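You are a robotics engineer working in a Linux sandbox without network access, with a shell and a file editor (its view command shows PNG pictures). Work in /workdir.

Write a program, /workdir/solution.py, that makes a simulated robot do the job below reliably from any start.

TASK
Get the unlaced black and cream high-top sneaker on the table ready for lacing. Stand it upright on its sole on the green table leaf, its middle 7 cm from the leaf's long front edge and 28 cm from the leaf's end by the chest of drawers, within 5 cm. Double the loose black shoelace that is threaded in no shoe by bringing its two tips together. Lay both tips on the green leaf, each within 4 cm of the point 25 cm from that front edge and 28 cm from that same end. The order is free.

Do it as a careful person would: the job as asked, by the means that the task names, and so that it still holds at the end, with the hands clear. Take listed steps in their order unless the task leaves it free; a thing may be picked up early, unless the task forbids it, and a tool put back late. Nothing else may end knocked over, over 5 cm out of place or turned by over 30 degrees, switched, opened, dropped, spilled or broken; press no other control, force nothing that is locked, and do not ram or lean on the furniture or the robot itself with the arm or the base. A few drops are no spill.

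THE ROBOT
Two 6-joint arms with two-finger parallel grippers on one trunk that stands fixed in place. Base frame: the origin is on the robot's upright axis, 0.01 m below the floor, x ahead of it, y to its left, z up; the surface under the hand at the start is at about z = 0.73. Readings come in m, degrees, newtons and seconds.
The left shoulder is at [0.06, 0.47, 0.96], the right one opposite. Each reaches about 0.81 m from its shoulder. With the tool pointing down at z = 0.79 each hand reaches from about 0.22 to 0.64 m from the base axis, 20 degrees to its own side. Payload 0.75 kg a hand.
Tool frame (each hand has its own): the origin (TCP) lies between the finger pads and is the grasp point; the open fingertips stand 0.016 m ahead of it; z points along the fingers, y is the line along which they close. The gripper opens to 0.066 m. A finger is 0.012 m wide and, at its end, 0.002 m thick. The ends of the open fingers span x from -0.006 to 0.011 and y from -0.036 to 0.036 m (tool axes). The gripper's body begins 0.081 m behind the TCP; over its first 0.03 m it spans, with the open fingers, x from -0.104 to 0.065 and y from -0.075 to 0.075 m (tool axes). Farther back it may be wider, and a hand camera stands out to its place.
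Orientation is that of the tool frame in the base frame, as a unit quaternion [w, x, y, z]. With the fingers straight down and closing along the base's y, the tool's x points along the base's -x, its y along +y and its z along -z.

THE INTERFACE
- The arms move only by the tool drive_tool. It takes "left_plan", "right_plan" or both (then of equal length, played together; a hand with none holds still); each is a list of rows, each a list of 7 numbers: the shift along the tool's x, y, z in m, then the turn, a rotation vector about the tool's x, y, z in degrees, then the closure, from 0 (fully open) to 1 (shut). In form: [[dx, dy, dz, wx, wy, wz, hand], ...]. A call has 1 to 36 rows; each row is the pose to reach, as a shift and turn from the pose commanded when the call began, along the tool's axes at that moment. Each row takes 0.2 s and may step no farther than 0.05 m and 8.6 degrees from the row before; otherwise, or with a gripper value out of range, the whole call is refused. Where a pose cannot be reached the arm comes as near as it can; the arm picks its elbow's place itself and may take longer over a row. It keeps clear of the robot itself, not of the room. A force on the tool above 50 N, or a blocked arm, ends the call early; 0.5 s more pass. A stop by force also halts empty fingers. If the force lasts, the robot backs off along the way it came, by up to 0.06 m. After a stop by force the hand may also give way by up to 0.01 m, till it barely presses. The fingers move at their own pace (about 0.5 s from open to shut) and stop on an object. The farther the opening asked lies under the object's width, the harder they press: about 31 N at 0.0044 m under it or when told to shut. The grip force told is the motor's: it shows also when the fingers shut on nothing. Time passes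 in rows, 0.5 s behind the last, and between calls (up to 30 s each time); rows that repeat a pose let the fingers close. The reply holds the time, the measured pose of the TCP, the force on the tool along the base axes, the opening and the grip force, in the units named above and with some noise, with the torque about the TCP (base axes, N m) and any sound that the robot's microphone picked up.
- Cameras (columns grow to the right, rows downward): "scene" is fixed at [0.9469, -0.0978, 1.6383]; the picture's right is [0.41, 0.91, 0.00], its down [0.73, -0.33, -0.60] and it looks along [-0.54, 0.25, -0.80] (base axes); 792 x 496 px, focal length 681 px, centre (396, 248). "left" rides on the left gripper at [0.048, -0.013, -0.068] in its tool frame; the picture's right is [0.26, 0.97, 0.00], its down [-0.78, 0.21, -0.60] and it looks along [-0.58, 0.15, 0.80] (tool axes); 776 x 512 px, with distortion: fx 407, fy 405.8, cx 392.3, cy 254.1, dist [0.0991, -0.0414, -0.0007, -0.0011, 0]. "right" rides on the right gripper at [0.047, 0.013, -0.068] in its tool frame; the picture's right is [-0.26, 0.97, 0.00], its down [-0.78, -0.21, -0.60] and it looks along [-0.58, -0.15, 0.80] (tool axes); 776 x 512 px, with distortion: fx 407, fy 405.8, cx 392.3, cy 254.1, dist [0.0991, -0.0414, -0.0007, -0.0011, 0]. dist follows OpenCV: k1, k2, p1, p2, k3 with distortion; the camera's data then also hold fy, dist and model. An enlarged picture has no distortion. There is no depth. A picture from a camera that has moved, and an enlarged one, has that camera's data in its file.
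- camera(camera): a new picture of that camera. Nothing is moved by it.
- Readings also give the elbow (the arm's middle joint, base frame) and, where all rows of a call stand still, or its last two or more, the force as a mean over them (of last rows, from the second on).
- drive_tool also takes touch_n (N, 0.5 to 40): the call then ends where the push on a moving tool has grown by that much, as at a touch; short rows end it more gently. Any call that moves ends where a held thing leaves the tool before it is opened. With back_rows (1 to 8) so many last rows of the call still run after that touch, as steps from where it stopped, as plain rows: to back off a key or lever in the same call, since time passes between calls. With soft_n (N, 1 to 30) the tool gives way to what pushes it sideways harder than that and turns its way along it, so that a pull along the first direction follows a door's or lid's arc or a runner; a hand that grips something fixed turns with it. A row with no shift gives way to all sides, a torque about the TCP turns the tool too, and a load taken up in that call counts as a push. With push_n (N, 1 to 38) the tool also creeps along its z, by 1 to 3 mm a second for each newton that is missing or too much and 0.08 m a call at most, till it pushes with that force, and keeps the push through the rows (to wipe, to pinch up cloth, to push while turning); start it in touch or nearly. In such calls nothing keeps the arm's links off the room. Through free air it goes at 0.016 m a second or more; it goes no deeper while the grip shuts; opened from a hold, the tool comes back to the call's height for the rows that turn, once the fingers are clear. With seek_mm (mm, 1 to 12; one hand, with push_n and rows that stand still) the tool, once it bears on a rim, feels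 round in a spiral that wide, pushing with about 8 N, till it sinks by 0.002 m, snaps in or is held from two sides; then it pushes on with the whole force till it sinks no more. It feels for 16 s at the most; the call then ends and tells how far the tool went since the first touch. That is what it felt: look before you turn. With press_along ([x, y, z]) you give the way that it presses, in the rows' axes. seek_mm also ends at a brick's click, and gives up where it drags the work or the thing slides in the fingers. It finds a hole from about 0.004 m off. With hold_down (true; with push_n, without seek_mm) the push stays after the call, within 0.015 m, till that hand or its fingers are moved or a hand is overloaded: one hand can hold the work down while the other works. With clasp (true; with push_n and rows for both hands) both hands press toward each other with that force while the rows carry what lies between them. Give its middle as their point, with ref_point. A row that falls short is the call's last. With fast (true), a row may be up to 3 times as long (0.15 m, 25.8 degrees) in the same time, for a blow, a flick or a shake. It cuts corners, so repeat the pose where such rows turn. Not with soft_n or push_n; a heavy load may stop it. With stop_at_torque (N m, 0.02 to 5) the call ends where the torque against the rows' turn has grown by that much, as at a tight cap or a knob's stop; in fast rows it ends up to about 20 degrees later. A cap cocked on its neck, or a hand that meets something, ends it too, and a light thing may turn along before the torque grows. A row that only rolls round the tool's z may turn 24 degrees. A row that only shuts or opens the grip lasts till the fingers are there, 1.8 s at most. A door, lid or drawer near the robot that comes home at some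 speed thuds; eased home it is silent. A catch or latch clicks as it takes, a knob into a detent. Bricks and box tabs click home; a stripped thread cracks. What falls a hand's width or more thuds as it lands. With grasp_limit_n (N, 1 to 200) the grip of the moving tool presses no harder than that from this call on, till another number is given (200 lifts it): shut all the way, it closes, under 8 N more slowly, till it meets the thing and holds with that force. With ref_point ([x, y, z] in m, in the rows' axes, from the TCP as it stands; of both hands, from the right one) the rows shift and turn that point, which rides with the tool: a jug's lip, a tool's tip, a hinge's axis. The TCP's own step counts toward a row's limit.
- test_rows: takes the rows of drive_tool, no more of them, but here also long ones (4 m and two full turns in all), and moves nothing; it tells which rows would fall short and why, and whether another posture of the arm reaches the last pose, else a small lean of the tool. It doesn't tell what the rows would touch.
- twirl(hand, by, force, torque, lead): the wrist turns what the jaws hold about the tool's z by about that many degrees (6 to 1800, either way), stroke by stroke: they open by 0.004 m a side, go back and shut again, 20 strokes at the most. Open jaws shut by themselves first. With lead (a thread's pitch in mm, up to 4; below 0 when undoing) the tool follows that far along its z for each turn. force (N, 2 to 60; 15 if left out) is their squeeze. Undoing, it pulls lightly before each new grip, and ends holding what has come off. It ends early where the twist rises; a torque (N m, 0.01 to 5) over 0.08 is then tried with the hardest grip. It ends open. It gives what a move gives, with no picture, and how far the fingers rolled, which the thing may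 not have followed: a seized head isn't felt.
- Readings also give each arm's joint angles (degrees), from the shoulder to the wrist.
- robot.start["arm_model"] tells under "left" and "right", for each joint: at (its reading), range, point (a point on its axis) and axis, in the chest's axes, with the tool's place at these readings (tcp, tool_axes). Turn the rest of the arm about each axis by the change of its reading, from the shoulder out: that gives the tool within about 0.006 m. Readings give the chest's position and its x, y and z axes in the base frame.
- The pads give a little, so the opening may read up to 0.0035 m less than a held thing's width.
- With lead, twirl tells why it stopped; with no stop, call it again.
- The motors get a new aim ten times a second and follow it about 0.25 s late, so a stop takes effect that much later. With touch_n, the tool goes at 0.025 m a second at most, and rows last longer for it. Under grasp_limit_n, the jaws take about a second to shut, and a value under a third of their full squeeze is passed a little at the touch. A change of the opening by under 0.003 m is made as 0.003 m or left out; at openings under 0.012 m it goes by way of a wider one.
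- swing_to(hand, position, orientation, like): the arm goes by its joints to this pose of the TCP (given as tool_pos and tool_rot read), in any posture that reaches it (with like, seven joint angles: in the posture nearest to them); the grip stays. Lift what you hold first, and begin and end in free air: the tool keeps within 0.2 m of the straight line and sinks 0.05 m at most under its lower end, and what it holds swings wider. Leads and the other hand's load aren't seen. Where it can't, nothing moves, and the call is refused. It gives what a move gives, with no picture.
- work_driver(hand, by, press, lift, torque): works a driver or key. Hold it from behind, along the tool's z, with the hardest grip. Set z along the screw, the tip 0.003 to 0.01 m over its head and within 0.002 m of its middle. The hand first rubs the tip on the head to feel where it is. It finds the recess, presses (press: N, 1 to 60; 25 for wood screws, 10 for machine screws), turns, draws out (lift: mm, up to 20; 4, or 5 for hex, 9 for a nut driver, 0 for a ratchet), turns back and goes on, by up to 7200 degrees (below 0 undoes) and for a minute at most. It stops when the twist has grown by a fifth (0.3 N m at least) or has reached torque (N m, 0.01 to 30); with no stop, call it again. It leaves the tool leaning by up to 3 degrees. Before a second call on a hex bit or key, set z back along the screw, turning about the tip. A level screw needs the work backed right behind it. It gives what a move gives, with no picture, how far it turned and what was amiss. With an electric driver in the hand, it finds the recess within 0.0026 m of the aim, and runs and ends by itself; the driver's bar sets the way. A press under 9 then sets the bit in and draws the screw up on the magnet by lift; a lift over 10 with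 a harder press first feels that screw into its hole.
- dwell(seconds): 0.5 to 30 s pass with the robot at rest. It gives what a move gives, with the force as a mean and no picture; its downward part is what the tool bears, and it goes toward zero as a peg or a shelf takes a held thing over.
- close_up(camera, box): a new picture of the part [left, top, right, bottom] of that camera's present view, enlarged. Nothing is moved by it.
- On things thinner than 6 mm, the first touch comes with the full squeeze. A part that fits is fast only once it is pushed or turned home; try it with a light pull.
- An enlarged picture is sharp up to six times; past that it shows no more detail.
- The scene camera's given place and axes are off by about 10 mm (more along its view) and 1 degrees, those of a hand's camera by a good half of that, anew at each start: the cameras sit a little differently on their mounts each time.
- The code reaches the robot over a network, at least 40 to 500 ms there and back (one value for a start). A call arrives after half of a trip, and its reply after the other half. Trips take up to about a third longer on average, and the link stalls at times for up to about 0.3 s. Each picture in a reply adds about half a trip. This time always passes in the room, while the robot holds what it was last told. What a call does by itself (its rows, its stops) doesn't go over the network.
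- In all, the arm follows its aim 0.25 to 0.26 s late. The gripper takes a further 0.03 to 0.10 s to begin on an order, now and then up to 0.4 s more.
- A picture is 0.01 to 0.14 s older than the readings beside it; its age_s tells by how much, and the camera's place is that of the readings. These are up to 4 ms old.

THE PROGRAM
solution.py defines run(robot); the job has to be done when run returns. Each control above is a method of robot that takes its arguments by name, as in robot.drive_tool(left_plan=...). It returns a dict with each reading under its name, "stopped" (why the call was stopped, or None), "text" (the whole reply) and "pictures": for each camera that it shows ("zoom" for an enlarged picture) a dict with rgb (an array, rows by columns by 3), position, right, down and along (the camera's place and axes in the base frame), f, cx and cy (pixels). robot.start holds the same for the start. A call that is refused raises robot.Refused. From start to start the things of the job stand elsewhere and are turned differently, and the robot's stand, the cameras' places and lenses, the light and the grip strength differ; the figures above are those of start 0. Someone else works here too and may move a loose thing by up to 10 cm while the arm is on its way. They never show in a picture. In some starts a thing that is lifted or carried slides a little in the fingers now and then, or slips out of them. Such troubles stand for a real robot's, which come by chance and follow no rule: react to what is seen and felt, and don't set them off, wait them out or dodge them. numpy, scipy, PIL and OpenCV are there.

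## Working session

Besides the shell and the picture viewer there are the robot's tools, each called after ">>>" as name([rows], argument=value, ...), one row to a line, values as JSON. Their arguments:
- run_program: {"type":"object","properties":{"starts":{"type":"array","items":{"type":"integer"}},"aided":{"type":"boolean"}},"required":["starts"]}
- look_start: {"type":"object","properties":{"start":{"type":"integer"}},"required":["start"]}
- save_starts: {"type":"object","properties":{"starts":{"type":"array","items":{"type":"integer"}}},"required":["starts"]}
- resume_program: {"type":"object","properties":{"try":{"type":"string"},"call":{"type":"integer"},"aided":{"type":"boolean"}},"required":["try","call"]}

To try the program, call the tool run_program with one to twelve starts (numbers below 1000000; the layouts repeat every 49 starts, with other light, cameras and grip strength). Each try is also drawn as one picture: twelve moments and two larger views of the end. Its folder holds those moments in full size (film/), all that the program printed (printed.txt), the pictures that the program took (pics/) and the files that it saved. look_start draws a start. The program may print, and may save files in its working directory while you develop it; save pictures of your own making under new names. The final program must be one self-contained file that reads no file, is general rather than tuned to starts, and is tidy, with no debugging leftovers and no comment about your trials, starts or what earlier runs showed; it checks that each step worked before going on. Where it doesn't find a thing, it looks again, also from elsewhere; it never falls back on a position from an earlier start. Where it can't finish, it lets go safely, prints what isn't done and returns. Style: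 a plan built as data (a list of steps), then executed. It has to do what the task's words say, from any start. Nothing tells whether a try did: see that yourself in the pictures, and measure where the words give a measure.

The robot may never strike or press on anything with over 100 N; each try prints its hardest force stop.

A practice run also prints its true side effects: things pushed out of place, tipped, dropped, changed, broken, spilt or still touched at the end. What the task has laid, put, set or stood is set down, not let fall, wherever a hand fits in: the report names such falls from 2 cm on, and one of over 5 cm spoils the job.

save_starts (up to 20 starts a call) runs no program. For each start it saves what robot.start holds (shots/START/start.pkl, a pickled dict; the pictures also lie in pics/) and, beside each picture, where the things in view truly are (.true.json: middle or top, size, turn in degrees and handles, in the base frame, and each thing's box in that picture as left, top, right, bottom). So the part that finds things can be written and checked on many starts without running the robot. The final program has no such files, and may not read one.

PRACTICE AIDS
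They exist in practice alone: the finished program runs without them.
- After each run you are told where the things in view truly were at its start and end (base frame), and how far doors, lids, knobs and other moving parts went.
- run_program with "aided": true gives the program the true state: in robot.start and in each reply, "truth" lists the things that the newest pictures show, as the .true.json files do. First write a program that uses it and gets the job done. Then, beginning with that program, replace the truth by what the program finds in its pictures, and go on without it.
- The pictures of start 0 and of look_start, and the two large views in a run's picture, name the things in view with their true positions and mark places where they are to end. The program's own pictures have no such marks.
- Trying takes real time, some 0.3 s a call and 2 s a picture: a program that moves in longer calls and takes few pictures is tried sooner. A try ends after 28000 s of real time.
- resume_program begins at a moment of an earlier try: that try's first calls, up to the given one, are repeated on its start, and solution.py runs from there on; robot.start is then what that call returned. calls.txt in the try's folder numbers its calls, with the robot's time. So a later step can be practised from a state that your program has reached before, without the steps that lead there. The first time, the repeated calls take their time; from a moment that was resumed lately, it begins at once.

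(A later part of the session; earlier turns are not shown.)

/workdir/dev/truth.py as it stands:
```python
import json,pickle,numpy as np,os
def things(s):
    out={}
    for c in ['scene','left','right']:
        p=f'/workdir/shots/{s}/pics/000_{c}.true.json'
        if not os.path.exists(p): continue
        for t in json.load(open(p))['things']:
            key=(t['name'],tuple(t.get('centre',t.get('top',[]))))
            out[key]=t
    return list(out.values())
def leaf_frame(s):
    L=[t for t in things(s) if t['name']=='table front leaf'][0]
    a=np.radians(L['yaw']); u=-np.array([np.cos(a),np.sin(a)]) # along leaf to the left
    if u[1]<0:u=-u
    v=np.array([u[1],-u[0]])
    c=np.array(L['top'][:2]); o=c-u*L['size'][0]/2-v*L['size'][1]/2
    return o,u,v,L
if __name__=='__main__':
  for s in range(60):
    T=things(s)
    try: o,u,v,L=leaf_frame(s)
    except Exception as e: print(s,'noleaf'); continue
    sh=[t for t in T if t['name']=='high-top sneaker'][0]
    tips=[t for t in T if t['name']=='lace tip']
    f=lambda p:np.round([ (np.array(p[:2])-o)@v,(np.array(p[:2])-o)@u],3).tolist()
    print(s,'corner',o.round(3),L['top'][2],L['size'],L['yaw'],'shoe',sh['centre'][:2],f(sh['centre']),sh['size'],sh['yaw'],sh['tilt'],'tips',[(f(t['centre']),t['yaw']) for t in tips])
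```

```bash
cd /workdir/src; cat p1*.py p2*.py
```

```text
# ---------------------------------------------------------------- pictures

def blur(image, sigma):
    return cv2.GaussianBlur(image, (0, 0), sigma)


def sample(image, pixels, outside=0.0):
    """The image's values at any array of (column, row) places."""
    flat = np.asarray(pixels, np.float32).reshape(-1, 2)
    padded = np.vstack([flat, np.zeros((1024 - len(flat) % 1024, 2), np.float32)]).reshape(-1, 1024, 2)
    values = cv2.remap(image, padded, None, cv2.INTER_LINEAR, borderValue=outside)
    return values.ravel()[:len(flat)].reshape(np.shape(pixels)[:-1])


def camera_pose(picture):
    axes = np.array([picture["right"], picture["down"], picture["along"]], float).T
    return frame(Rotation.from_matrix(axes).as_matrix(), picture["position"])


class Lens:
    def __init__(self, picture):
        self.focal = np.array([picture["f"], picture.get("fy", picture["f"])])
        self.centre = np.array([picture["cx"], picture["cy"]])
        self.distortion = np.array(picture.get("dist", np.zeros(5)), float)
        self.shape = picture["rgb"].shape[:2]

    def pixels(self, points):
        depth = np.maximum(points[..., 2], 1e-3)
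        x, y = points[..., 0] / depth, points[..., 1] / depth
        k1, k2, p1, p2, k3 = self.distortion
        r = np.minimum(x * x + y * y, 1.5)
        return np.stack([x * k + 2 * p1 * x * y + p2 * (r + 2 * x * x),
                         y * k + 2 * p2 * x * y + p1 * (r + 2 * y * y)], -1) * self.focal + self.centre

    def rays(self, pixels):
        if not len(pixels):
            return np.zeros((0, 3))
        plain = (np.asarray(pixels, float) - self.centre) / self.focal
        xy = cv2.undistortPoints(plain.reshape(-1, 1, 2), np.eye(3), self.distortion).reshape(-1, 2)
        return np.c_[xy, np.ones(len(xy))]


def finger_outlines(opening):
    """The edges of both fingers as the hand's camera sees them, in the tool's frame."""
    back = np.linspace(0, 0.045, 12)[:, None]
    edge = np.vstack([[0.0086, 0, FINGERTIP] + back[::-1] * [0.251, 0.292, -1],
                      [-0.0012, 0, FINGERTIP] + back * [-0.272, 0.051, -1]]) + [0, opening / 2, 0]
    return np.array([edge * [1, -1, 1], edge])


def finger_mask(lens, mount, opening):
    mask = np.zeros(lens.shape, np.uint8)
    for side, outline in zip((-1, 1), finger_outlines(opening)):
        q = lens.pixels(apply(inv(mount), outline))
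        beyond = [q[-1] + 600 * unit(q[-1] - q[-2]), [lens.centre[0] + side * 1500, 1500], q[0] + 600 * unit(q[0] - q[1])]
        cv2.fillPoly(mask, [np.vstack([q, beyond]).round().astype(np.int32)], 1)
    return mask


class View:
    """A hand's picture, sorted into green, bright and black by measures that shadows and exposure leave alone."""

    def __init__(self, picture, mount, opening=OPEN):
        self.lens, self.pose = Lens(picture), None
        fingers = finger_mask(self.lens, mount, opening)
        self.free = cv2.dilate(fingers, cv2.getStructuringElement(cv2.MORPH_ELLIPSE, (15, 15))) == 0
        rgb = blur(picture["rgb"].astype(np.float32), 0.7)
        tint = np.log(rgb + 4) - np.log(rgb[..., :1] + 4)
        tint -= np.median(tint[fingers > 0], axis=0)
        light = rgb.mean(2)
        leaf = (blur(tint[..., 1], 2) > 0.12) & self.free & (light < 140)
        if leaf.sum() > 3000:
            level, shade = np.median(light[leaf]), np.median(tint[..., 1][leaf])
        else:
            level, shade = np.percentile(light[self.free], 80) / 4, 0.28
        self.light = light / np.float32(level)
        self.green = tint[..., 1] / np.float32(shade)
        self.yellow = -tint[..., 2]
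        self.bright = np.clip((self.light - 1.2) / 1.2, 0, 1)
        self.black = np.clip(1 - np.clip(self.green, 0, 1) - self.bright, 0, 1)

    def pixels(self, points):
        return self.lens.pixels(apply(inv(self.pose), points.reshape(-1, 3))).reshape(points.shape[:-1] + (2,))

    def known(self, image):
        """The image with nan where the fingers hide the room."""
        return np.where(self.free, image, np.nan).astype(np.float32)


def fit_mount(pictures, mount):
    """The camera's true place on its hand, from where the open fingers show."""
    views = [View(picture, mount) for picture in pictures]
    room, lens, outlines = np.mean([1 - view.black for view in views], 0), views[0].lens, finger_outlines(OPEN)

    def contrast(offset, image, gap):
        q = lens.pixels((outlines - place_of(mount) - offset[..., None, None, :]) @ mount[:3, :3])
        middle, way = (q[..., 1:, :] + q[..., :-1, :]) / 2, unit(np.diff(q, axis=-2))
        out = gap * way[..., ::-1] * [1, -1] * np.array([1, -1])[:, None, None]
        step = sample(image, middle + out, np.nan) - sample(image, middle - out, np.nan)
        step = np.nan_to_num(np.minimum(step, 0.5))
        return step.sum((-1, -2)) + 3 * step[..., step.shape[-1] // 2].sum(-1)

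    offsets = vec(*grid(*[np.linspace(-0.016, 0.016, 25)] * 3))
    offset = offsets[contrast(offsets, blur(room, 3), 6).argmax()]
    for sigma, gap in ((2.5, 4), (1.2, 2)):
        image = blur(room, sigma)
        offset = polish(lambda d: -contrast(d, image, gap), offset, 0.0007)
    return shifted(mount, offset)


# ---------------------------------------------------------------- the leaf

# The green top's front, back and end borders: a point on each, its way with the green to the right, and its normal.
BORDER_POINT = np.array([[0.006, 0, 0], [0.294, 0, 0], [0, 0.001, 0]])
BORDER_WAY = np.array([[0, 1, 0], [0, -1, 0], [-1, 0, 0]])
BORDER_NORMAL = np.array([[1, 0, 0], [1, 0, 0], [0, 1, 0]])


def border_rays(view):
    """Rays through the places where green meets the light rim, and rays a little farther along that border."""
    edges = cv2.Canny(np.clip(np.sqrt(view.light) * 100, 0, 255).astype(np.uint8), 30, 60, L2gradient=True) > 0
    rows, columns = np.nonzero(edges & view.free)
    smooth, green, q = blur(view.light, 1.5), blur(view.green, 1.5), vec(columns, rows)
    out = unit(vec(cv2.Sobel(smooth, -1, 1, 0)[rows, columns], cv2.Sobel(smooth, -1, 0, 1)[rows, columns]))
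    inner, outer = q - 5 * out, q + 3 * out
    good = ((sample(green, inner) > 0.5) & (sample(view.light, inner) < 1.7) & (sample(view.light, outer) > 1.8)
            & (sample(green, outer) < 0.5) & (sample(view.yellow, outer) < 0.12))
    every = max(1, good.sum() // 500)
    q, out = q[good][::every], out[good][::every]
    return view.lens.rays(q), view.lens.rays(q + 3 * out[:, ::-1] * [-1, 1])


def on_table(camera, rays):
    ways = rays @ camera[:3, :3].T
    return place_of(camera) - ways * camera[2, 3] / np.minimum(ways[:, 2:], -0.05)


def border_kinds(camera, rays, further, cosine):
    """Which border each piece runs along (-1 for none), and how far beside it it lies."""
    points = on_table(camera, rays)
    agreement = unit(on_table(camera, further) - points) @ BORDER_WAY.T
    kind = np.where(agreement.max(1) > cosine, agreement.argmax(1), -1)
    return kind, ((points - BORDER_POINT[kind]) * BORDER_NORMAL[kind]).sum(1)


def rough_leaf(cameras, borders, height=0.72):
    """The leaf's pose in the base frame to a few centimetres, by a vote of its borders; None if it is not seen."""
    best, bins = (0, None), np.arange(-1, 1, 0.005)
    for yaw in rad(np.arange(-70, 71, 2)):
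        leaf = planar(0, 0, yaw, height)
        kind, beside = np.hstack([border_kinds(inv(leaf) @ camera, *rays, 0.99) for camera, rays in zip(cameras, borders)])
        votes = [np.convolve(np.histogram(beside[which], bins)[0], np.bartlett(19), "same")
                 for which in ((kind == 0) | (kind == 1), kind == 2)]
        score = sum(np.sqrt(vote.max()) for vote in votes)
        if score > best[0] and min(vote.max() for vote in votes) > 30:
            best = score, leaf @ planar(*[bins[vote.argmax()] for vote in votes], 0)
    return best[1]


def off_border(camera, rays, kind):
    """The rays' angles (milliradians) off the borders that they should meet."""
    normal = np.cross(BORDER_POINT[kind] - place_of(camera), BORDER_WAY[kind]) @ camera[:3, :3]
    return 1000 * (normal * rays).sum(1) / norm(normal[:, :2], axis=1)


def straight_part(rays):
    """Two rays that stand for the longest straight run among many, and how many lie in that run."""
    xy = rays[:, :2]
    first, second = np.random.default_rng(0).integers(len(xy), size=(2, 200))
    normal = unit(xy[first] - xy[second])[:, ::-1] * [-1, 1]
    near = (abs(normal @ xy.T - (normal * xy[first]).sum(1)[:, None]) < 0.003) & (first != second)[:, None]
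    run = xy[near[near.sum(1).argmax()]]
    way = np.linalg.svd(run - run.mean(0), full_matrices=False)[2][0]
    return np.c_[run.mean(0) + np.outer([-1, 1], way) * (run @ way).std(), [1, 1]], len(run)


class Atlas:
    """Where the leaf stands and by how much each arm's joints are off their readings, learnt from borders and touches."""
    JOINT_ERROR = rad([0.4, 0.4, 0.5, 2, 1.5, 3])
    PASSING_ERROR = np.r_[rad([0.1, 0.12, 0.15, 0.4, 0.4, 0.6]), [0.001] * 3]

    def __init__(self, leaf):
        self.prior = self.state = np.r_[place_of(leaf), yaw_of(leaf), np.zeros(12)]
        self.spread = np.r_[0.03, 0.03, 0.012, 0.06, self.JOINT_ERROR, self.JOINT_ERROR]
        self.covariance, self.findings = np.diag(self.spread ** 2), []

    @property
    def leaf(self):
        return planar(*self.state[[0, 1, 3, 2]])

    @classmethod
    def locator(cls, hand, reading):
        """The tool's true pose at a reading, as a function of the state and of that moment's own errors."""
        twists, first = joint_twists(hand, reading), 4 + 6 * HANDS.index(hand)

        def locate(state, passing=np.zeros(9)):
            passing = passing * cls.PASSING_ERROR
            error = (state[first:first + 6] + passing[:6]) @ twists
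            tool = frame(turn(error[:3]) @ reading[:3, :3], place_of(reading) + error[3:] + passing[6:])
            return inv(planar(*state[[0, 1, 3, 2]])) @ tool
        return locate

    def true(self, hand, reading):
        return self.locator(hand, reading)(self.state)

    def reading(self, hand, tool):
        """What the arm has to read for its tool to be at a pose."""
        reading = self.leaf @ tool
        for _ in range(2):
            reading = reading @ inv(self.true(hand, reading)) @ tool
        return reading

    def learn(self, locate, misfit):
        """Take in a measurement: a misfit of the tool's pose, in standard deviations. Gives that pose as a function."""
        slope = jacobian(lambda passing: misfit(locate(self.state, passing)), np.zeros(9), 1e-3)[1]
        noise = slope @ slope.T + np.eye(len(slope))
        weight = inv(np.linalg.cholesky(noise))
        self.findings.append(lambda state: weight @ misfit(locate(state)))
        for _ in range(2):
            value, change = jacobian(lambda state: np.concatenate(
                [(state - self.prior) / self.spread] + [finding(state) for finding in self.findings]), self.state)
            self.covariance = inv(change.T @ change)
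            self.state = self.state - self.covariance @ change.T @ value
        return lambda: locate(self.state, -slope.T @ np.linalg.solve(noise, misfit(locate(self.state))))

    def learn_borders(self, locate, mount, rays, further):
        """Take in the borders that a picture shows. Gives the tool's pose at that picture as a function."""
        kind, _ = border_kinds(locate(self.state) @ mount, rays, further, 0.95)
        off, change = jacobian(lambda state: off_border(locate(state) @ mount, rays, kind), self.state)
        likely = off ** 2 < 3.5 ** 2 * (((change @ self.covariance) * change).sum(1) + 100)
        lines = []
        for border in range(3):
            chosen = likely & (kind == border)
            if chosen.sum() >= 20:
                ends, count = straight_part(rays[chosen])
                if count >= 20 and norm(ends[0] - ends[1]) > 0.04:
                    lines += [(end, border, 1 + 7.5 / np.sqrt(count)) for end in ends]
        if not lines:
            return lambda: locate(self.state)
        ends, borders, errors = map(np.array, zip(*lines))
        return self.learn(locate, lambda tool: off_border(tool @ mount, ends, borders) / errors)


# ---------------------------------------------------------------- the sneaker

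# Its shape in its own frame (x toward the toe, from its middle): half width and height along its length.
SHOE_X = [-0.144, -0.140, -0.132, -0.120, -0.100, -0.070, -0.040, -0.020, 0.0, 0.03, 0.055, 0.09, 0.12, 0.137, 0.144]
SHOE_WIDTH = [0.002, 0.016, 0.027, 0.035, 0.041, 0.043, 0.042, 0.042, 0.043, 0.048, 0.053, 0.05, 0.037, 0.02, 0.002]
SHOE_HEIGHT = [0.025, 0.070, 0.138, 0.143, 0.143, 0.143, 0.143, 0.125, 0.100, 0.080, 0.068, 0.057, 0.051, 0.042, 0.025]
SHOE_BOXES = [((-0.144, -0.044, 0), (-0.025, 0.044, 0.15)), ((-0.025, -0.044, 0), (0.005, 0.044, 0.125)),
              ((0.005, -0.052, 0), (0.05, 0.052, 0.098)), ((0.05, -0.052, 0), (0.144, 0.052, 0.068))]


def shoe_skin(step):
    """Points on the sneaker, their outward normals scaled by area, and which of them are cream."""
    x = np.r_[np.linspace(-0.144, -0.132, 4)[:-1], np.arange(-0.132, 0.14, step), 0.144][:, None]
    arc = np.linspace(0, np.pi, int(0.3 / step))
    power = np.interp(x, [-0.06, 0], [5, 2.6])
    radius = (abs(np.cos(arc) / np.interp(x, SHOE_X, SHOE_WIDTH)) ** power
              + abs(np.sin(arc) / np.interp(x, SHOE_X, SHOE_HEIGHT)) ** power) ** (-1 / power)
    mesh = vec(x, radius * np.cos(arc), radius * np.sin(arc))
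    points = ((mesh[1:, 1:] + mesh[:-1, 1:] + mesh[1:, :-1] + mesh[:-1, :-1]) / 4).reshape(-1, 3)
    areas = np.cross(mesh[:-1, 1:] - mesh[1:, :-1], mesh[1:, 1:] - mesh[:-1, :-1]).reshape(-1, 3) / 2
    x, y, z = points.T
    side = (x > -0.085) & (x < 0.035) & (z < np.interp(x, [-0.085, -0.04, 0.035], [0.09, 0.085, 0.05]))
    cap = (((x - 0.098) / 0.03) ** 2 + (y / 0.033) ** 2 < 1)
    return points, areas, (z < 0.025) | side | cap


COARSE_SKIN, FINE_SKIN = shoe_skin(0.02), shoe_skin(0.005)


def shoe_match(view, images, poses, skin, size=1.0):
    """The area on which a view agrees with the sneaker at each pose, less the area on which it does not; and the area seen."""
    points, areas, cream = skin
    towards = (apply(inv(poses), place_of(view.pose)[None]) - points * size)
    facing = np.maximum((unit(towards) * areas).sum(-1), 0) * size ** 2
    pixels = view.pixels(apply(poses, points * size))
    agreement = np.empty(facing.shape, np.float32)
    for image, part in zip(images, (~cream, cream)):
        agreement[..., part] = sample(image, pixels[..., part, :], np.nan)
    return np.nansum(facing * agreement, -1), (facing * ~cream * np.isfinite(agreement)).sum(-1)


def shoe_images(view, sigma):
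    black = view.black * np.clip(1.5 - view.yellow / 0.15, 0, 1)
    not_cream = np.clip(black + np.clip(view.green, 0, 1), 0, 1)
    return [view.known(blur(image, sigma)) for image in (2 * black - 1, -1.5 * not_cream)]


def find_shoe(views, xs, ys, yaws):
    """The upright sneaker's pose among these places, how well it fits (1 at best), and the black area seen of it."""
    def total(images, poses, skin, size=1.0):
        return np.sum([shoe_match(view, pair, poses, skin, size) for view, pair in zip(views, images)], 0)

    places = vec(*grid(xs, ys, yaws))
    rough, sharp = [[shoe_images(view, sigma) for view in views] for sigma in (5, 1.5)]
    scores = np.concatenate([total(rough, planar(*part.T), COARSE_SKIN)[0]
                             for part in np.array_split(places, 1 + len(places) // 2000)])
    fits = []
    for _ in range(3):
        seed = places[scores.argmax()]
        scores[(norm(places[:, :2] - seed[:2], axis=1) < 0.05) & (abs(wrap(places[:, 2] - seed[2])) < 0.6)] = -np.inf
        fit = polish(lambda p: -total(sharp, planar(*p), FINE_SKIN)[0], seed, np.array([0.008, 0.008, 0.08]))
        fits.append((*total(sharp, planar(*fit), FINE_SKIN), fit))
    score, seen, fit = max(fits, key=lambda entry: entry[0])
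    return planar(*fit), score / max(seen, 1e-4), seen
```

```bash
cd /workdir/src; cat p3*.py; cd ../dev; ls; cat wrap.py u4.py u1.py build.py
```

```text
# ---------------------------------------------------------------- the lace

CELL = 0.001
STRIDE = 0.006
AREA = np.array([[0.0, -0.04], [0.56, 0.84]])
AREA_POINTS = vec(*np.meshgrid(*[np.arange(*span, CELL) for span in AREA.T], indexing="ij"), 0.0015)
Tip = namedtuple("Tip", "pose score course")


def cells(points):
    return ((points[..., :2] - AREA[0]) / CELL)[..., ::-1]


def ink_map(view, shoe):
    """How black each spot of the table is; nan where the view does not show it."""
    pixels_per_cell = view.lens.focal[0] * CELL / view.pose[2, 3]
    image = view.known(blur(view.black, max(0.3, 0.4 * pixels_per_cell)))
    if shoe is not None:
        points = FINE_SKIN[0]
        for part in (points[:, 0] < -0.02, abs(points[:, 0] - 0.01) < 0.05, points[:, 0] > 0.04):
            outline = view.pixels(apply(shoe, points[part] * [1.06, 1.2, 1.05])).clip(-5000, 5000)
            cv2.fillConvexPoly(image, cv2.convexHull(outline.astype(np.int32)), np.nan)
    ink = sample(image, view.pixels(AREA_POINTS), np.nan)
    ink[norm(AREA_POINTS - place_of(view.pose), axis=-1) > 1.8 * view.pose[2, 3]] = np.nan
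    ground = cv2.morphologyEx(blur(np.nan_to_num(ink), 1), cv2.MORPH_OPEN, np.ones((13, 13), np.uint8))
    ground = np.minimum(blur(ground, 2), 0.5)
    return (ink - ground) / (1 - ground)


def arc(centre, radius, half_angle, count, middle=0.0):
    angles = middle + np.linspace(-half_angle, half_angle, count)
    return vec(centre + radius * np.cos(angles), radius * np.sin(angles), 0)


# Around an aglet (x toward its free end): the aglet itself, the bare table beside its free half, and where the lace goes on.
CORE = vec(np.linspace(-0.009, 0.0095, 9), 0, 0)
HALO = np.vstack([arc(0.009, 0.0055, np.pi / 2, 9), arc(0.009, 0.009, 0.5, 5),
                  vec(*grid([-0.001, 0.002, 0.005], [-0.0055, 0.0055]), 0)])
TAIL = arc(-0.011, 0.012, 1.6, 15, np.pi)
ACROSS = vec(*grid(np.linspace(-0.005, 0.007, 7), np.linspace(-0.006, 0.006, 13)), 0)
SEAMS = np.array([0.007, 0.3045])


def strands(ink):
    """The ink that belongs to long, narrow lines on the table."""
    dark = ((ink > 0.5) & (AREA_POINTS[..., 1] > 0)).astype(np.uint8)
    blobs = cv2.morphologyEx(dark, cv2.MORPH_OPEN, cv2.getStructuringElement(cv2.MORPH_ELLIPSE, (17, 17)))
    _, labels, stats, _ = cv2.connectedComponentsWithStats(dark & ~cv2.dilate(blobs, np.ones((25, 25), np.uint8)))
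    long = (stats[:, cv2.CC_STAT_AREA] > 100) & (np.arange(len(stats)) > 0)
    return np.where(long[labels], ink, 0 * ink)


def aglet_score(ink, strand, poses):
    core, halo, tail = [sample(image, cells(apply(poses, part)), np.nan)
                        for image, part in ((ink, CORE), (ink, HALO), (strand, TAIL))]
    line = (core.mean(-1) + np.sort(core, -1)[..., :2].mean(-1)) / 2
    goes_on = np.nan_to_num(tail, nan=0.3).max(-1)
    return np.nan_to_num(np.minimum(line, goes_on) - halo.max(-1) - 0.2 * halo.mean(-1), nan=-1)


def follow(ink, aglet):
    """The lace's course from an aglet's free end on, stride by stride, as far as it shows as a narrow line."""
    course, heading = list(apply(aglet, vec(0.012 - STRIDE * np.arange(5), 0, 0))), yaw_of(aglet) + np.pi
    bends = rad(np.arange(-50, 51, 10))
    while len(course) < 50:
        steps = planar(*course[-1][:2], heading + bends)
        line, left, right = sample(ink, cells(apply(steps, vec(STRIDE, [0, 0.009, -0.009], 0))), np.nan).T
        scores = np.nan_to_num(line - 0.7 * np.fmin(left, right) - 0.1 * bends ** 2)
        if scores.max() < 0.25:
            break
        course.append(apply(steps[scores.argmax()], [STRIDE, 0, 0]))
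        heading += bends[scores.argmax()]
    return np.array(course)


def find_tips(ink):
    """The lace's free ends: poses at the aglets' middles, with x toward the end. The clearest comes first."""
    strand, smooth = strands(ink), blur(ink, 1.2)
    spots = AREA_POINTS[(ink > 0.25) & (AREA_POINTS[..., 1] > -0.012)]
    ring = arc(0, 0.008, np.pi * 15 / 16, 16)
    around = sample(ink, cells(spots[:, None] + ring), 1.0)
    ends = around.mean(1) < 0.3
    spots, inward = spots[ends], np.clip(around[ends] - 0.2, 0, 1) @ ring
    yaws = bearing(-inward)[:, None] + rad([-16, -8, 0, 8, 16])
    poses = (planar(spots[:, :1], spots[:, 1:2], yaws) @ planar(-0.009, 0, 0)).reshape(-1, 4, 4)
    scores, tips = aglet_score(ink, strand, poses), []
    while len(scores) and scores.max() > 0.12 and len(tips) < 10:
        seed = poses[scores.argmax()]
        fit = planar(*polish(lambda p: -aglet_score(ink, strand, planar(*p)), np.r_[seed[:2, 3], yaw_of(seed)],
                             np.array([0.001, 0.001, 0.06])))
        width = np.nansum(sample(ink, cells(apply(fit, ACROSS)), np.nan)) / 7 * CELL
        tips.append(Tip(fit, float(aglet_score(ink, strand, fit) - 400 * max(width - 0.0038, 0)), follow(smooth, fit)))
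        scores[apart(poses, seed) < 0.007] = 0

    def genuine(tip):
        """Not the table's seam, nor a part of the things behind the leaf, nor the ribbon where it narrows into an aglet."""
        return (tip.score > 0.12 and abs(tip.course[:5, :1] - SEAMS).max(0).min() > 0.004
                and distance_to(LOW_THINGS, tip.course[:1]) > 0
                and not any(norm(tip.course[0] - other.course[4]) < 0.008 for other in tips))

    return sorted(filter(genuine, tips), key=lambda tip: -tip.score)


def still_black(ink, tip):
    """Whether lace lies about where a tip should be."""
    poses = tip.pose @ planar(*grid(*[np.linspace(-0.008, 0.008, 9)] * 2, rad(np.arange(-40, 41, 10))))
    return np.nan_to_num(sample(ink, cells(apply(poses, CORE)), np.nan).mean(-1)).max() > 0.5


def moved_to(tip, spot):
    """A tip as it comes to rest when drawn to a spot: the end keeps its bend, and the lace behind it lines up with the pull."""
    def behind(way):
        last = min(int(way / STRIDE), len(tip.course) - 1)
        return tip.course[last] + (way - last * STRIDE) * unit(tip.course[last] - tip.course[last - 4])

    here, there = place_of(tip.pose), np.r_[spot, 0]
    by = bearing(there - behind(max(0.07, norm(there - here)))) - bearing(here - behind(0.07))
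    pose = planar(*spot, yaw_of(tip.pose) + by)
    return Tip(pose, tip.score, apply(pose @ inv(tip.pose), tip.course[:13]))


def goal_for(tip, laid):
    """How a tip is to lie: just to its own side of the goal, or close beside the other tip without touching its lace."""
    if not laid:
        return moved_to(tip, TIP_GOAL + [0, 0.009 * np.sign(tip.pose[1, 3] - TIP_GOAL[1])])

    def cost(goal):
        gap = norm(goal.course[:, None] - laid[0].course, axis=-1).min()
        return ((norm(goal.pose[:2, 3] - TIP_GOAL) / 0.016) ** 4 + (apart(goal.pose, laid[0].pose) / 0.016) ** 2
                + (max(0.014 - gap, 0) / 0.004) ** 2)

    return min((moved_to(tip, TIP_GOAL + shift) for shift in vec(*grid(*[np.linspace(-0.02, 0.02, 11)] * 2))), key=cost)


__pycache__
atlas.py
build.py
c1.py
c2.py
c3.py
c4.py
carve.py
e1.py
exp.py
fingerfit.py
kin.py
out
rig.py
sheet.py
show.py
sol.py
src_v1
stats.py
t2.py
t3.py
t4.py
t5.py
t6.py
t7.py
t8.py
t_reg.py
truth.py
u1.py
u2.py
u3.py
u4.py
u5.py
u6.py
u7.py
u8.py
v1.py
vis.py
wrap.py
import sys,pickle,time,functools,traceback
sys.path.insert(0,'/workdir/dev')
import numpy as np, cv2
import sol
from sol import *
np.set_printoptions(precision=3,suppress=True,linewidth=220)
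def pack(r):
    r=dict(r); r.pop('text',None)
    if r.get('pictures'): r['pictures']={k:{**p,'rgb':cv2.imencode('.png',p['rgb'])[1]} for k,p in r['pictures'].items()}
    return r
def unpack(r):
    r=dict(r)
    if r.get('pictures'): r['pictures']={k:{**p,'rgb':cv2.imdecode(p['rgb'],1)} for k,p in r['pictures'].items()}
    return r
class Log:
    def __init__(s,robot,out=None):
        s.r=robot; s.start=robot.start; s.Refused=robot.Refused; s.log=[('start',{},pack(robot.start))]; s.things={}; s.tips=[]; s.last={}; s.out=out or open('diag.txt','w'); s.see(robot.start); s.npic=0; s.views=[]; s.job=None; s.close=0; s.keep=False
    def see(s,r):
        s.last.update(r)
        if r.get('pictures'):
            s.fresh=r.get('truth') or []
            for t in s.fresh: s.things[t['name']]=t
    def __getattr__(s,name):
        def call(**kw):
            r=getattr(s.r,name)(**kw); s.log.append((name,kw,pack(r))); s.see(r); s.npic+=name=='camera'; return r
        return call
    def say(s,*a): print(f"[{len(s.log)-1} {s.last['time_s']:.0f}s p{s.npic}]",*a,file=s.out,flush=True)
    def leaf(s):
        L=s.things['table front leaf']; a=np.radians(L['yaw']); u=-np.array([np.cos(a),np.sin(a)])
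        if u[1]<0: u=-u
        v=np.array([u[1],-u[0]]); o=np.array(L['top'][:2])-u*L['size'][0]/2-v*L['size'][1]/2
        return planar(o[0],o[1],np.arctan2(v[1],v[0]),L['top'][2])
    def true(s,name):
        if 'table front leaf' not in s.things: return []
        return [(inv(s.leaf())@planar(*t['centre'][:2],rad(t['yaw']),t['centre'][2]),t['tilt']) for t in s.fresh if t['name']==name]
def P(T): return 'None' if T is None else f"({T[0,3]*1000:.0f},{T[1,3]*1000:.0f},{T[2,3]*1000:.0f}|{np.degrees(yaw_of(T)):.0f})"
def after(owner,name,f):
    g=getattr(owner,name); g=getattr(g,'orig',g)
    def w(*a,**k):
        try: r=g(*a,**k)
        except Setback as e: R.say(name,'SETBACK',str(e)[:70]); raise
        f(r,*a,**k); return r
    w.orig=g; setattr(owner,name,w)
def tilt(T): return round(np.degrees(np.arccos(min(1,-T[2,2]))))
def hook(log):
    global R; R=log
    tr=lambda n:' '.join(P(T)+f't{t}' for T,t in R.true(n))
    def looked(v,job,arm): R.job=job; v.rgb=R.last['pictures'][arm.hand]['rgb']; v.n=R.npic; v.hand=arm.hand; v.true_shoe=R.true('high-top sneaker'); v.true_tips=R.true('lace tip'); v.shoe=job.shoe; R.views.append(v) if R.keep else None
    after(Job,'look',looked)
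    def stock(r,job,views):
        R.job=job
        R.say('stock shoe',P(job.shoe),'true',tr('high-top sneaker'),'leads',' '.join(P(t.pose)+f'{t.score:.1f}' for t in job.leads),'true',tr('lace tip'))
    after(Job,'take_stock',stock)
    after(sol,'find_shoe',lambda r,*a,**k:R.say('  find_shoe',P(r[0]),f'fit {r[1]:.2f} seen {r[2]:.4f}','true',tr('high-top sneaker')))
    after(sol,'find_tips',lambda r,*a,**k:R.say('  tips',' '.join(P(t.pose)+f'{t.score:.2f}/{len(t.course)}' for t in r[:5]),'true',tr('lace tip')) if getattr(R,'close',0) else None)
    g=getattr(Job.close_tips,'orig',Job.close_tips)
    def ct(*a,**k):
        R.close=1; r=g(*a,**k); R.close=0; return r
    ct.orig=g; Job.close_tips=ct
    for n in ('plan_shoe','plan_tip'): after(sol,n,lambda r,*a,n=n,**k:R.say(n,r.hand,f'{r.cost:.1f}',P(r.path[0]),tilt(r.path[0]),'->',P(r.path[-1]),tilt(r.path[-1])))
    after(Job,'sort_tips',lambda r,job,*a,**k:R.say('sorted laid',*[P(t.pose) for t in job.laid],'leads',*[P(t.pose) for t in job.leads]))
    F=lambda arm:np.array(R.last[arm.hand+'_force']).round()
    after(Job,'touch_down',lambda r,job,arm,tool,*a,**k:R.say('touch',P(job.tool(arm)),'aim',P(tool),F(arm)))
    after(Job,'carry',lambda r,job,arm,*a,**k:R.say('carried',P(job.tool(arm)),arm.opening))
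    after(Arm,'grip',lambda r,arm,o,*a,**k:R.say('grip',arm.hand,o,'->',arm.opening,arm.squeeze,P(R.job.tool(arm)) if R.job else '',F(arm)) if o==0 else None)
    def driven(r,arm,readings,pace=None,rest=0):
        print(f"{len(R.log)-1} {arm.hand[0]} err",((place_of(arm.reading)-place_of(readings[-1]))*1000).round(),'F',round(norm(F(arm))),'z',round(1000*R.job.tool(arm)[2,3]) if R.job else '','elb',round(np.degrees(joints(arm.hand,arm.reading)[2])),f'o{arm.opening*1000:.1f}',sys._getframe(2).f_code.co_name,file=R.moves,flush=True)
    R.moves=open('moves.txt','w'); after(Arm,'drive',driven)
    sol.print=lambda *a:(R.say('PRINT',str(a[0])[:110]),print(str(a[0])[:60]))
def run(robot,main=None):
    log=Log(robot); hook(log); t=time.time()
    try:
        (main or sol.run)(log)
        if log.things:
            log.camera(camera='scene'); log.say('END shoe',*[P(T)+f't{t}' for T,t in log.true('high-top sneaker')],'tips',*[P(T) for T,t in log.true('lace tip')],f'real {time.time()-t:.0f} cpu {time.process_time():.0f}')
    finally: pickle.dump(log.log,open('log.pkl','wb'))
class Replay:
    class Refused(Exception): pass
    class End(Exception): pass
    def __init__(s,run):
        s.log=pickle.load(open(f'/workdir/runs/{run}/log.pkl','rb')); s.start=unpack(s.log[0][2]); s.i=0
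    def __getattr__(s,name):
        def call(**kw):
            s.i+=1
            if s.i>=len(s.log) or s.log[s.i][0]!=name: raise Replay.End(f'{s.i} {name}')
            return unpack(s.log[s.i][2])
        return call
from u1 import *
np.set_printoptions(precision=2,suppress=True,linewidth=200)
lace=np.zeros(AREA_POINTS.shape[:2],np.float32)
def tilt(T): return round(np.degrees(np.arccos(min(1,-T[2,2]))))
for s in range(49):
    A=Atlas(true_leaf(s)); Sh=true_shoe(s); Sh[2,3]=0; t=time.time()
    try:
        p=plan_shoe(A,Sh,lace); G=inv(Sh)@p.path[0]; E=p.path[-1]@inv(G)
        out=f"{s} {p.hand[0]} {p.cost:.1f} grip {(G[:3,3]*1000).round()} tilt {tilt(G)} goal {E[:2,3]} {np.degrees(yaw_of(E)):.0f} turn {np.degrees(np.unwrap(yaw_of(p.path@inv(G)))[-1]-yaw_of(Sh)):.0f}"
    except Setback as e: out=f'{s} {e}'; E=planar(0.08,0.28,1.57)
    t1=time.time()
    for T in true_tips(s):
        T[2,3]=0
        if T[1,3]>0.8 or T[0,3]>0.6: continue
        try: q=plan_tip(A,E,T,planar(0.25,0.28+0.009*np.sign(T[1,3]-0.28),yaw_of(T)+0.9*np.sign(T[1,3]-0.28))); out+=f" | {q.hand[0]} {q.cost:.1f} {tilt(q.path[0])} {tilt(q.path[-1])}"
        except Setback as e: out+=f' | {e}'
    print(out)
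print(t1-t,time.time()-t1)
from sol import *
from show import load,tile
import pickle,time,sys
from truth import things,leaf_frame
np.set_printoptions(precision=1,suppress=True,linewidth=200)
S=[0,1,3,4,6,9,17,20,28,33,40,45]
def qmat(q): return Rotation.from_quat([*q[1:],q[0]]).as_matrix()
def true_leaf(s):
    o,u,v,L=leaf_frame(s); return planar(o[0],o[1],np.arctan2(v[1],v[0]),L['top'][2])
def true_shoe(s):
    t=[t for t in things(s) if t['name']=='high-top sneaker'][0]
    return inv(true_leaf(s))@planar(t['centre'][0],t['centre'][1],np.radians(t['yaw']),t['foot_top_z'][0])
def true_tips(s): return [inv(true_leaf(s))@planar(*t['centre'][:2],rad(t['yaw']),t['centre'][2]) for t in things(s) if t['name']=='lace tip']
def solve(s,run=None):
    recs=load(run or f'007_start{s}'); d=pickle.load(open(f'/workdir/shots/{s}/start.pkl','rb')); M={};M2={}
    for h in HANDS:
        M[h]=inv(frame(qmat(d[h+'_tool_rot']),d[h+'_tool_pos']))@camera_pose(d['pictures'][h])
        M2[h]=fit_mount([r['pic'] for r in recs if r['cam']==h][:2]+[d['pictures'][h]],M[h])
    views=[]
    for r in recs:
        h=r['cam']
        if h=='scene': continue
        v=View(r['pic'],M2[h],r['read'][h+'_opening']); v.hand=h; v.rgb=r['pic']['rgb']; v.tag=r['tag']; v.reading=camera_pose(r['pic'])@inv(M[h]); v.borders=border_rays(v); views.append(v)
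    A=Atlas(rough_leaf([v.reading@M2[v.hand] for v in views[:4]],[v.borders for v in views[:4]]))
    f=[A.learn_borders(A.locator(v.hand,v.reading),M2[v.hand],*v.borders) for v in views]
    for v,g in zip(views,f): v.pose=g()@M2[v.hand]
    return views,A
def draw(v,Sh):
    im=v.rgb[:,:,::-1].copy(); P,Ar,C=FINE_SKIN
    f=((apply(inv(Sh),place_of(v.pose))-P)*Ar).sum(1)>0
    for q,c in zip(v.pixels(apply(Sh,P))[f].astype(int),C[f]):
        if 0<=q[0]<im.shape[1] and 0<=q[1]<im.shape[0]: im[q[1],q[0]]=(0,0,255) if c else (0,255,0)
    return im
if __name__=='__main__':
    ims=[]
    for s in S:
        t=time.time(); views,A=solve(s); t1=time.time(); g=[0.25,0.28,0]
        Sh,q,seen=find_shoe(views,np.arange(0.1,0.56,0.02),np.arange(0,0.5,0.02),rad(np.arange(0,360,15))); T=true_shoe(s)
        print(s,'goal',(apply(A.leaf,g)-apply(true_leaf(s),g))*1000,'shoe',apply(inv(T),place_of(Sh))[:2]*1000,np.degrees(yaw_of(inv(T)@Sh)).round(1),round(q,2),round(seen,4),round(t1-t,1),round(time.time()-t1,1))
        for v in views[1::2]:
            c=v.pixels(apply(Sh,[[0,0,0.07]]))[0].astype(int); c=np.clip(c,[160,160],[v.rgb.shape[1]-160,v.rgb.shape[0]-160]); ims.append(draw(v,Sh)[c[1]-160:c[1]+160,c[0]-160:c[0]+160])
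    tile(ims[:12],4,'out/a.png',1.3)
import glob
open('/workdir/dev/sol.py','w').write(''.join(open(f).read() for f in sorted(glob.glob('/workdir/src/p*.py'))).rstrip('\n')+'\n')
```

```bash
cd /workdir/dev; cat u5.py; python3 u5.py | head -60; sed -n 20,34p ../runs/015_start28/calls.txt | cut -c1-150
```

```text
from u1 import *
np.set_printoptions(precision=2,suppress=True,linewidth=200)
for s in range(49):
    L=true_leaf(s); Sh=true_shoe(s); B=L@Sh; c=apply(B,[-0.083,0,0.143]); out=f"{s:2d} leaf {L[0,3]:.2f},{L[1,3]:.2f},{np.degrees(yaw_of(L)):4.0f} shoe {Sh[0,3]:.2f},{Sh[1,3]:.2f},{np.degrees(yaw_of(Sh)):5.0f} collar {c[:2]}"
    for h in HANDS:
        d=c-SHOULDER[h]; out+=f" {h[0]} {norm(d[:2]):.2f} rel {np.degrees(wrap(yaw_of(B)-np.arctan2(d[1],d[0]))):4.0f}"
    out+=' tips '+' '.join(f"{T[0,3]:.2f},{T[1,3]:.2f}|{np.degrees(yaw_of(T)):.0f}" for T in true_tips(s) if T[1,3]<0.8)
    print(out)
 0 leaf 0.22,-0.22,   4 shoe 0.34,0.32,  -12 collar [0.45 0.14] r 0.72 rel  -65 l 0.51 rel   33 tips 0.29,0.54|75 0.28,0.13|130
 1 leaf 0.23,-0.27,  -3 shoe 0.32,0.20,  175 collar [ 0.64 -0.1 ] r 0.69 rel  140 l 0.82 rel -143 tips 0.22,0.43|-175 0.20,0.05|160
 2 leaf 0.16,-0.26,  -2 shoe 0.29,0.16, -177 collar [ 0.54 -0.1 ] r 0.60 rel  144 l 0.75 rel -129 tips 0.17,0.51|-179 0.18,0.02|-169
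 3 leaf 0.14,-0.26,  -2 shoe 0.33,0.12,   88 collar [ 0.47 -0.23] r 0.47 rel   56 l 0.82 rel  146 tips 0.21,0.54|144 0.18,0.02|146
 4 leaf 0.18,-0.26,  -4 shoe 0.36,0.16,   97 collar [ 0.55 -0.21] r 0.56 rel   66 l 0.84 rel  147 tips 0.17,0.51|-64 0.19,0.02|-44
 5 leaf 0.15,-0.24,  -3 shoe 0.30,0.25, -173 collar [0.54 0.01] r 0.68 rel  139 l 0.67 rel -132 tips 0.21,0.46|100 0.23,0.06|109
 6 leaf 0.13,-0.26,  -4 shoe 0.41,0.18,  -95 collar [ 0.56 -0.03] r 0.67 rel -141 l 0.70 rel  -54 tips 0.29,0.50|123 0.24,0.11|99
 7 leaf 0.22,-0.24,  -5 shoe 0.37,0.15, -112 collar [ 0.64 -0.04] r 0.72 rel -154 l 0.77 rel  -75 tips 0.19,0.52|94 0.20,0.05|-167
 8 leaf 0.18,-0.26,   2 shoe 0.33,0.25,   85 collar [ 0.5  -0.09] r 0.59 rel   46 l 0.71 rel  139 tips 0.20,0.57|176 0.21,0.12|89
 9 leaf 0.19,-0.21,  -2 shoe 0.36,0.13,  -57 collar [ 0.51 -0.02] r 0.64 rel -104 l 0.67 rel  -11 tips 0.26,0.51|-60
10 leaf 0.17,-0.25,   1 shoe 0.35,0.18,  -99 collar [0.53 0.02] r 0.68 rel -144 l 0.65 rel  -55 tips 0.26,0.53|-37 0.21,0.07|-170
11 leaf 0.24,-0.25,   4 shoe 0.33,0.22, -176 collar [ 0.64 -0.  ] r 0.74 rel  149 l 0.75 rel -133 tips 0.28,0.46|124 0.29,0.12|169
12 leaf 0.21,-0.26,  -1 shoe 0.30,0.30, -128 collar [0.57 0.1 ] r 0.76 rel -177 l 0.63 rel  -93 tips 0.26,0.08|174
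13 leaf 0.19,-0.26,  -5 shoe 0.36,0.24,   59 collar [ 0.52 -0.12] r 0.58 rel   17 l 0.75 rel  106 tips 0.26,0.53|107 0.25,0.04|-69
14 leaf 0.21,-0.22,  -3 shoe 0.33,0.30,  -15 collar [0.48 0.09] r 0.70 rel  -71 l 0.56 rel   24 tips 0.26,0.42|-72 0.27,0.05|-6
15 leaf 0.23,-0.27,   4 shoe 0.36,0.09,   88 collar [ 0.58 -0.24] r 0.57 rel   68 l 0.88 rel  146 tips 0.19,0.51|67 0.26,0.04|176
16 leaf 0.23,-0.19,   6 shoe 0.33,0.22,   26 collar [0.47 0.02] r 0.63 rel  -18 l 0.61 rel   80 tips 0.27,0.07|27
17 leaf 0.48,-0.35,  42 shoe 0.42,0.28,   86 collar [0.65 0.08] r 0.81 rel   85 l 0.71 rel  161 tips 0.22,0.16|-94
18 leaf 0.19,-0.31,  -5 shoe 0.34,0.29,  125 collar [ 0.6  -0.12] r 0.64 rel   87 l 0.80 rel  168 tips 0.26,0.50|-166 0.22,0.12|-144
19 leaf 0.26,-0.22,   7 shoe 0.37,0.27,   89 collar [0.6  0.01] r 0.73 rel   54 l 0.71 rel  136 tips 0.22,0.53|81 0.22,0.05|107
20 leaf 0.22,-0.26,   3 shoe 0.34,0.31,  142 collar [0.61 0.03] r 0.74 rel  103 l 0.71 rel -176 tips 0.20,0.44|108 0.18,0.05|79
21 leaf 0.15,-0.25,  -1 shoe 0.35,0.29,  -84 collar [0.49 0.11] r 0.73 rel -138 l 0.56 rel  -46 tips 0.27,0.44|-154 0.28,0.01|-150
22 leaf 0.20,-0.25,   0 shoe 0.38,0.24,  105 collar [ 0.6  -0.09] r 0.66 rel   70 l 0.78 rel  151 tips 0.22,0.50|100 0.17,0.03|47
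23 leaf 0.21,-0.22,   0 shoe 0.35,0.29,   53 collar [0.52 0.  ] r 0.66 rel    7 l 0.65 rel   99 tips 0.23,0.65|40 0.25,0.08|138
24 leaf 0.14,-0.30,  -6 shoe 0.40,0.26,   90 collar [ 0.55 -0.17] r 0.58 rel   52 l 0.80 rel  136 tips 0.25,0.54|-95 0.28,0.07|-63
25 leaf 0.16,-0.27,  -4 shoe 0.32,0.29,  105 collar [ 0.51 -0.08] r 0.60 rel   60 l 0.71 rel  151 tips 0.22,0.57|-49 0.30,0.14|-69
26 leaf 0.16,-0.28,   1 shoe 0.37,0.17,  -87 collar [ 0.52 -0.02] r 0.65 rel -130 l 0.67 rel  -39 tips 0.30,0.58|137 0.17,0.10|-92
27 leaf 0.17,-0.21,  -3 shoe 0.36,0.20,  -71 collar [0.52 0.05] r 0.70 rel -123 l 0.62 rel  -32 tips 0.23,0.55|-70 0.25,0.05|-61
28 leaf 0.20,-0.27,   5 shoe 0.38,0.21,  103 collar [ 0.59 -0.1 ] r 0.64 rel   73 l 0.78 rel  155 tips 0.25,0.48|-48 0.31,0.06|6
29 leaf 0.21,-0.26,   4 shoe 0.41,0.33,   81 collar [0.59 0.02] r 0.72 rel   42 l 0.70 rel  126 tips 0.15,0.05|177
30 leaf 0.19,-0.28,   0 shoe 0.31,0.24, -149 collar [0.57 0.  ] r 0.69 rel  168 l 0.69 rel -106 tips 0.22,0.43|-61
31 leaf 0.19,-0.31,  -4 shoe 0.37,0.22,    0 collar [ 0.49 -0.11] r 0.56 rel  -43 l 0.73 rel   49 tips 0.25,0.40|-125
32 leaf 0.21,-0.21,   2 shoe 0.33,0.26, -118 collar [0.57 0.13] r 0.79 rel -166 l 0.61 rel  -83 tips 0.30,0.52|85 0.27,0.02|67
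33 leaf 0.25,-0.28,   3 shoe 0.33,0.23,  -32 collar [0.49 0.  ] r 0.64 rel  -76 l 0.64 rel   18 tips 0.24,0.52|56 0.18,0.03|-76
34 leaf 0.15,-0.30,  -6 shoe 0.34,0.18,   50 collar [ 0.45 -0.21] r 0.47 rel   10 l 0.78 rel  104 tips 0.27,0.38|56 0.21,0.03|101
35 leaf 0.21,-0.22,   1 shoe 0.35,0.30, -127 collar [0.6  0.15] r 0.83 rel -175 l 0.63 rel  -96 tips 0.21,0.44|-171 0.23,0.12|-151
36 leaf 0.20,-0.26,  -3 shoe 0.33,0.24, -149 collar [0.61 0.01] r 0.73 rel  167 l 0.72 rel -112 tips 0.23,0.49|-46 0.18,0.01|-121
37 leaf 0.20,-0.30,  -5 shoe 0.37,0.11,  -88 collar [ 0.58 -0.14] r 0.62 rel -126 l 0.80 rel  -44 tips 0.28,0.45|40 0.26,0.06|129
38 leaf 0.19,-0.29,  -2 shoe 0.40,0.19,   86 collar [ 0.58 -0.19] r 0.59 rel   56 l 0.84 rel  136 tips 0.22,0.50|-71 0.25,0.03|-127
39 leaf 0.25,-0.26,   3 shoe 0.36,0.32,  -71 collar [0.57 0.16] r 0.81 rel -119 l 0.59 rel  -37 tips 0.23,0.57|-100 0.22,0.09|125
40 leaf 0.19,-0.28,  -3 shoe 0.39,0.20,   91 collar [ 0.59 -0.18] r 0.60 rel   59 l 0.84 rel  139 tips 0.23,0.38|31 0.21,0.12|131
41 leaf 0.18,-0.26,   4 shoe 0.38,0.27,   93 collar [ 0.54 -0.04] r 0.65 rel   55 l 0.70 rel  144 tips 0.19,0.53|-42 0.30,0.07|35
42 leaf 0.19,-0.26,  -2 shoe 0.34,0.31,   69 collar [ 0.51 -0.04] r 0.62 rel   23 l 0.68 rel  115 tips 0.26,0.42|43 0.19,0.06|2
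43 leaf 0.18,-0.22,   6 shoe 0.37,0.24,  -88 collar [0.51 0.14] r 0.76 rel -135 l 0.56 rel  -46 tips 0.24,0.59|176 0.25,0.12|-110
44 leaf 0.17,-0.24,  -6 shoe 0.33,0.22,   87 collar [ 0.51 -0.15] r 0.56 rel   46 l 0.77 rel  135 tips 0.26,0.48|55 0.20,0.04|-162
45 leaf 0.17,-0.23,   4 shoe 0.35,0.19,   81 collar [ 0.5 -0.1] r 0.58 rel   45 l 0.72 rel  137 tips 
46 leaf 0.17,-0.22,  -2 shoe 0.38,0.34, -105 collar [0.58 0.19] r 0.84 rel -158 l 0.60 rel  -78 tips 0.20,0.54|143 0.28,0.19|43
47 leaf 0.12,-0.33,  -7 shoe 0.41,0.30,   99 collar [ 0.57 -0.16] r 0.59 rel   61 l 0.81 rel  143 tips 0.26,0.48|13 0.23,0.10|41
48 leaf 0.22,-0.28,   2 shoe 0.30,0.22,  174 collar [ 0.59 -0.05] r 0.68 rel  138 l 0.75 rel -140 tips 0.31,0.42|132 0.29,0.10|-4
20 50.0 s camera
21 51.8 s drive_tool
22 53.2 s drive_tool
23 54.5 s drive_tool
24 55.8 s drive_tool
25 57.4 s drive_tool
26 59.0 s drive_tool
27 60.5 s drive_tool
28 66.6 s drive_tool
29 68.6 s drive_tool
30 69.9 s drive_tool
31 71.3 s drive_tool
32 72.4 s drive_tool
33 74.0 s drive_tool
34 76.3 s drive_tool
```

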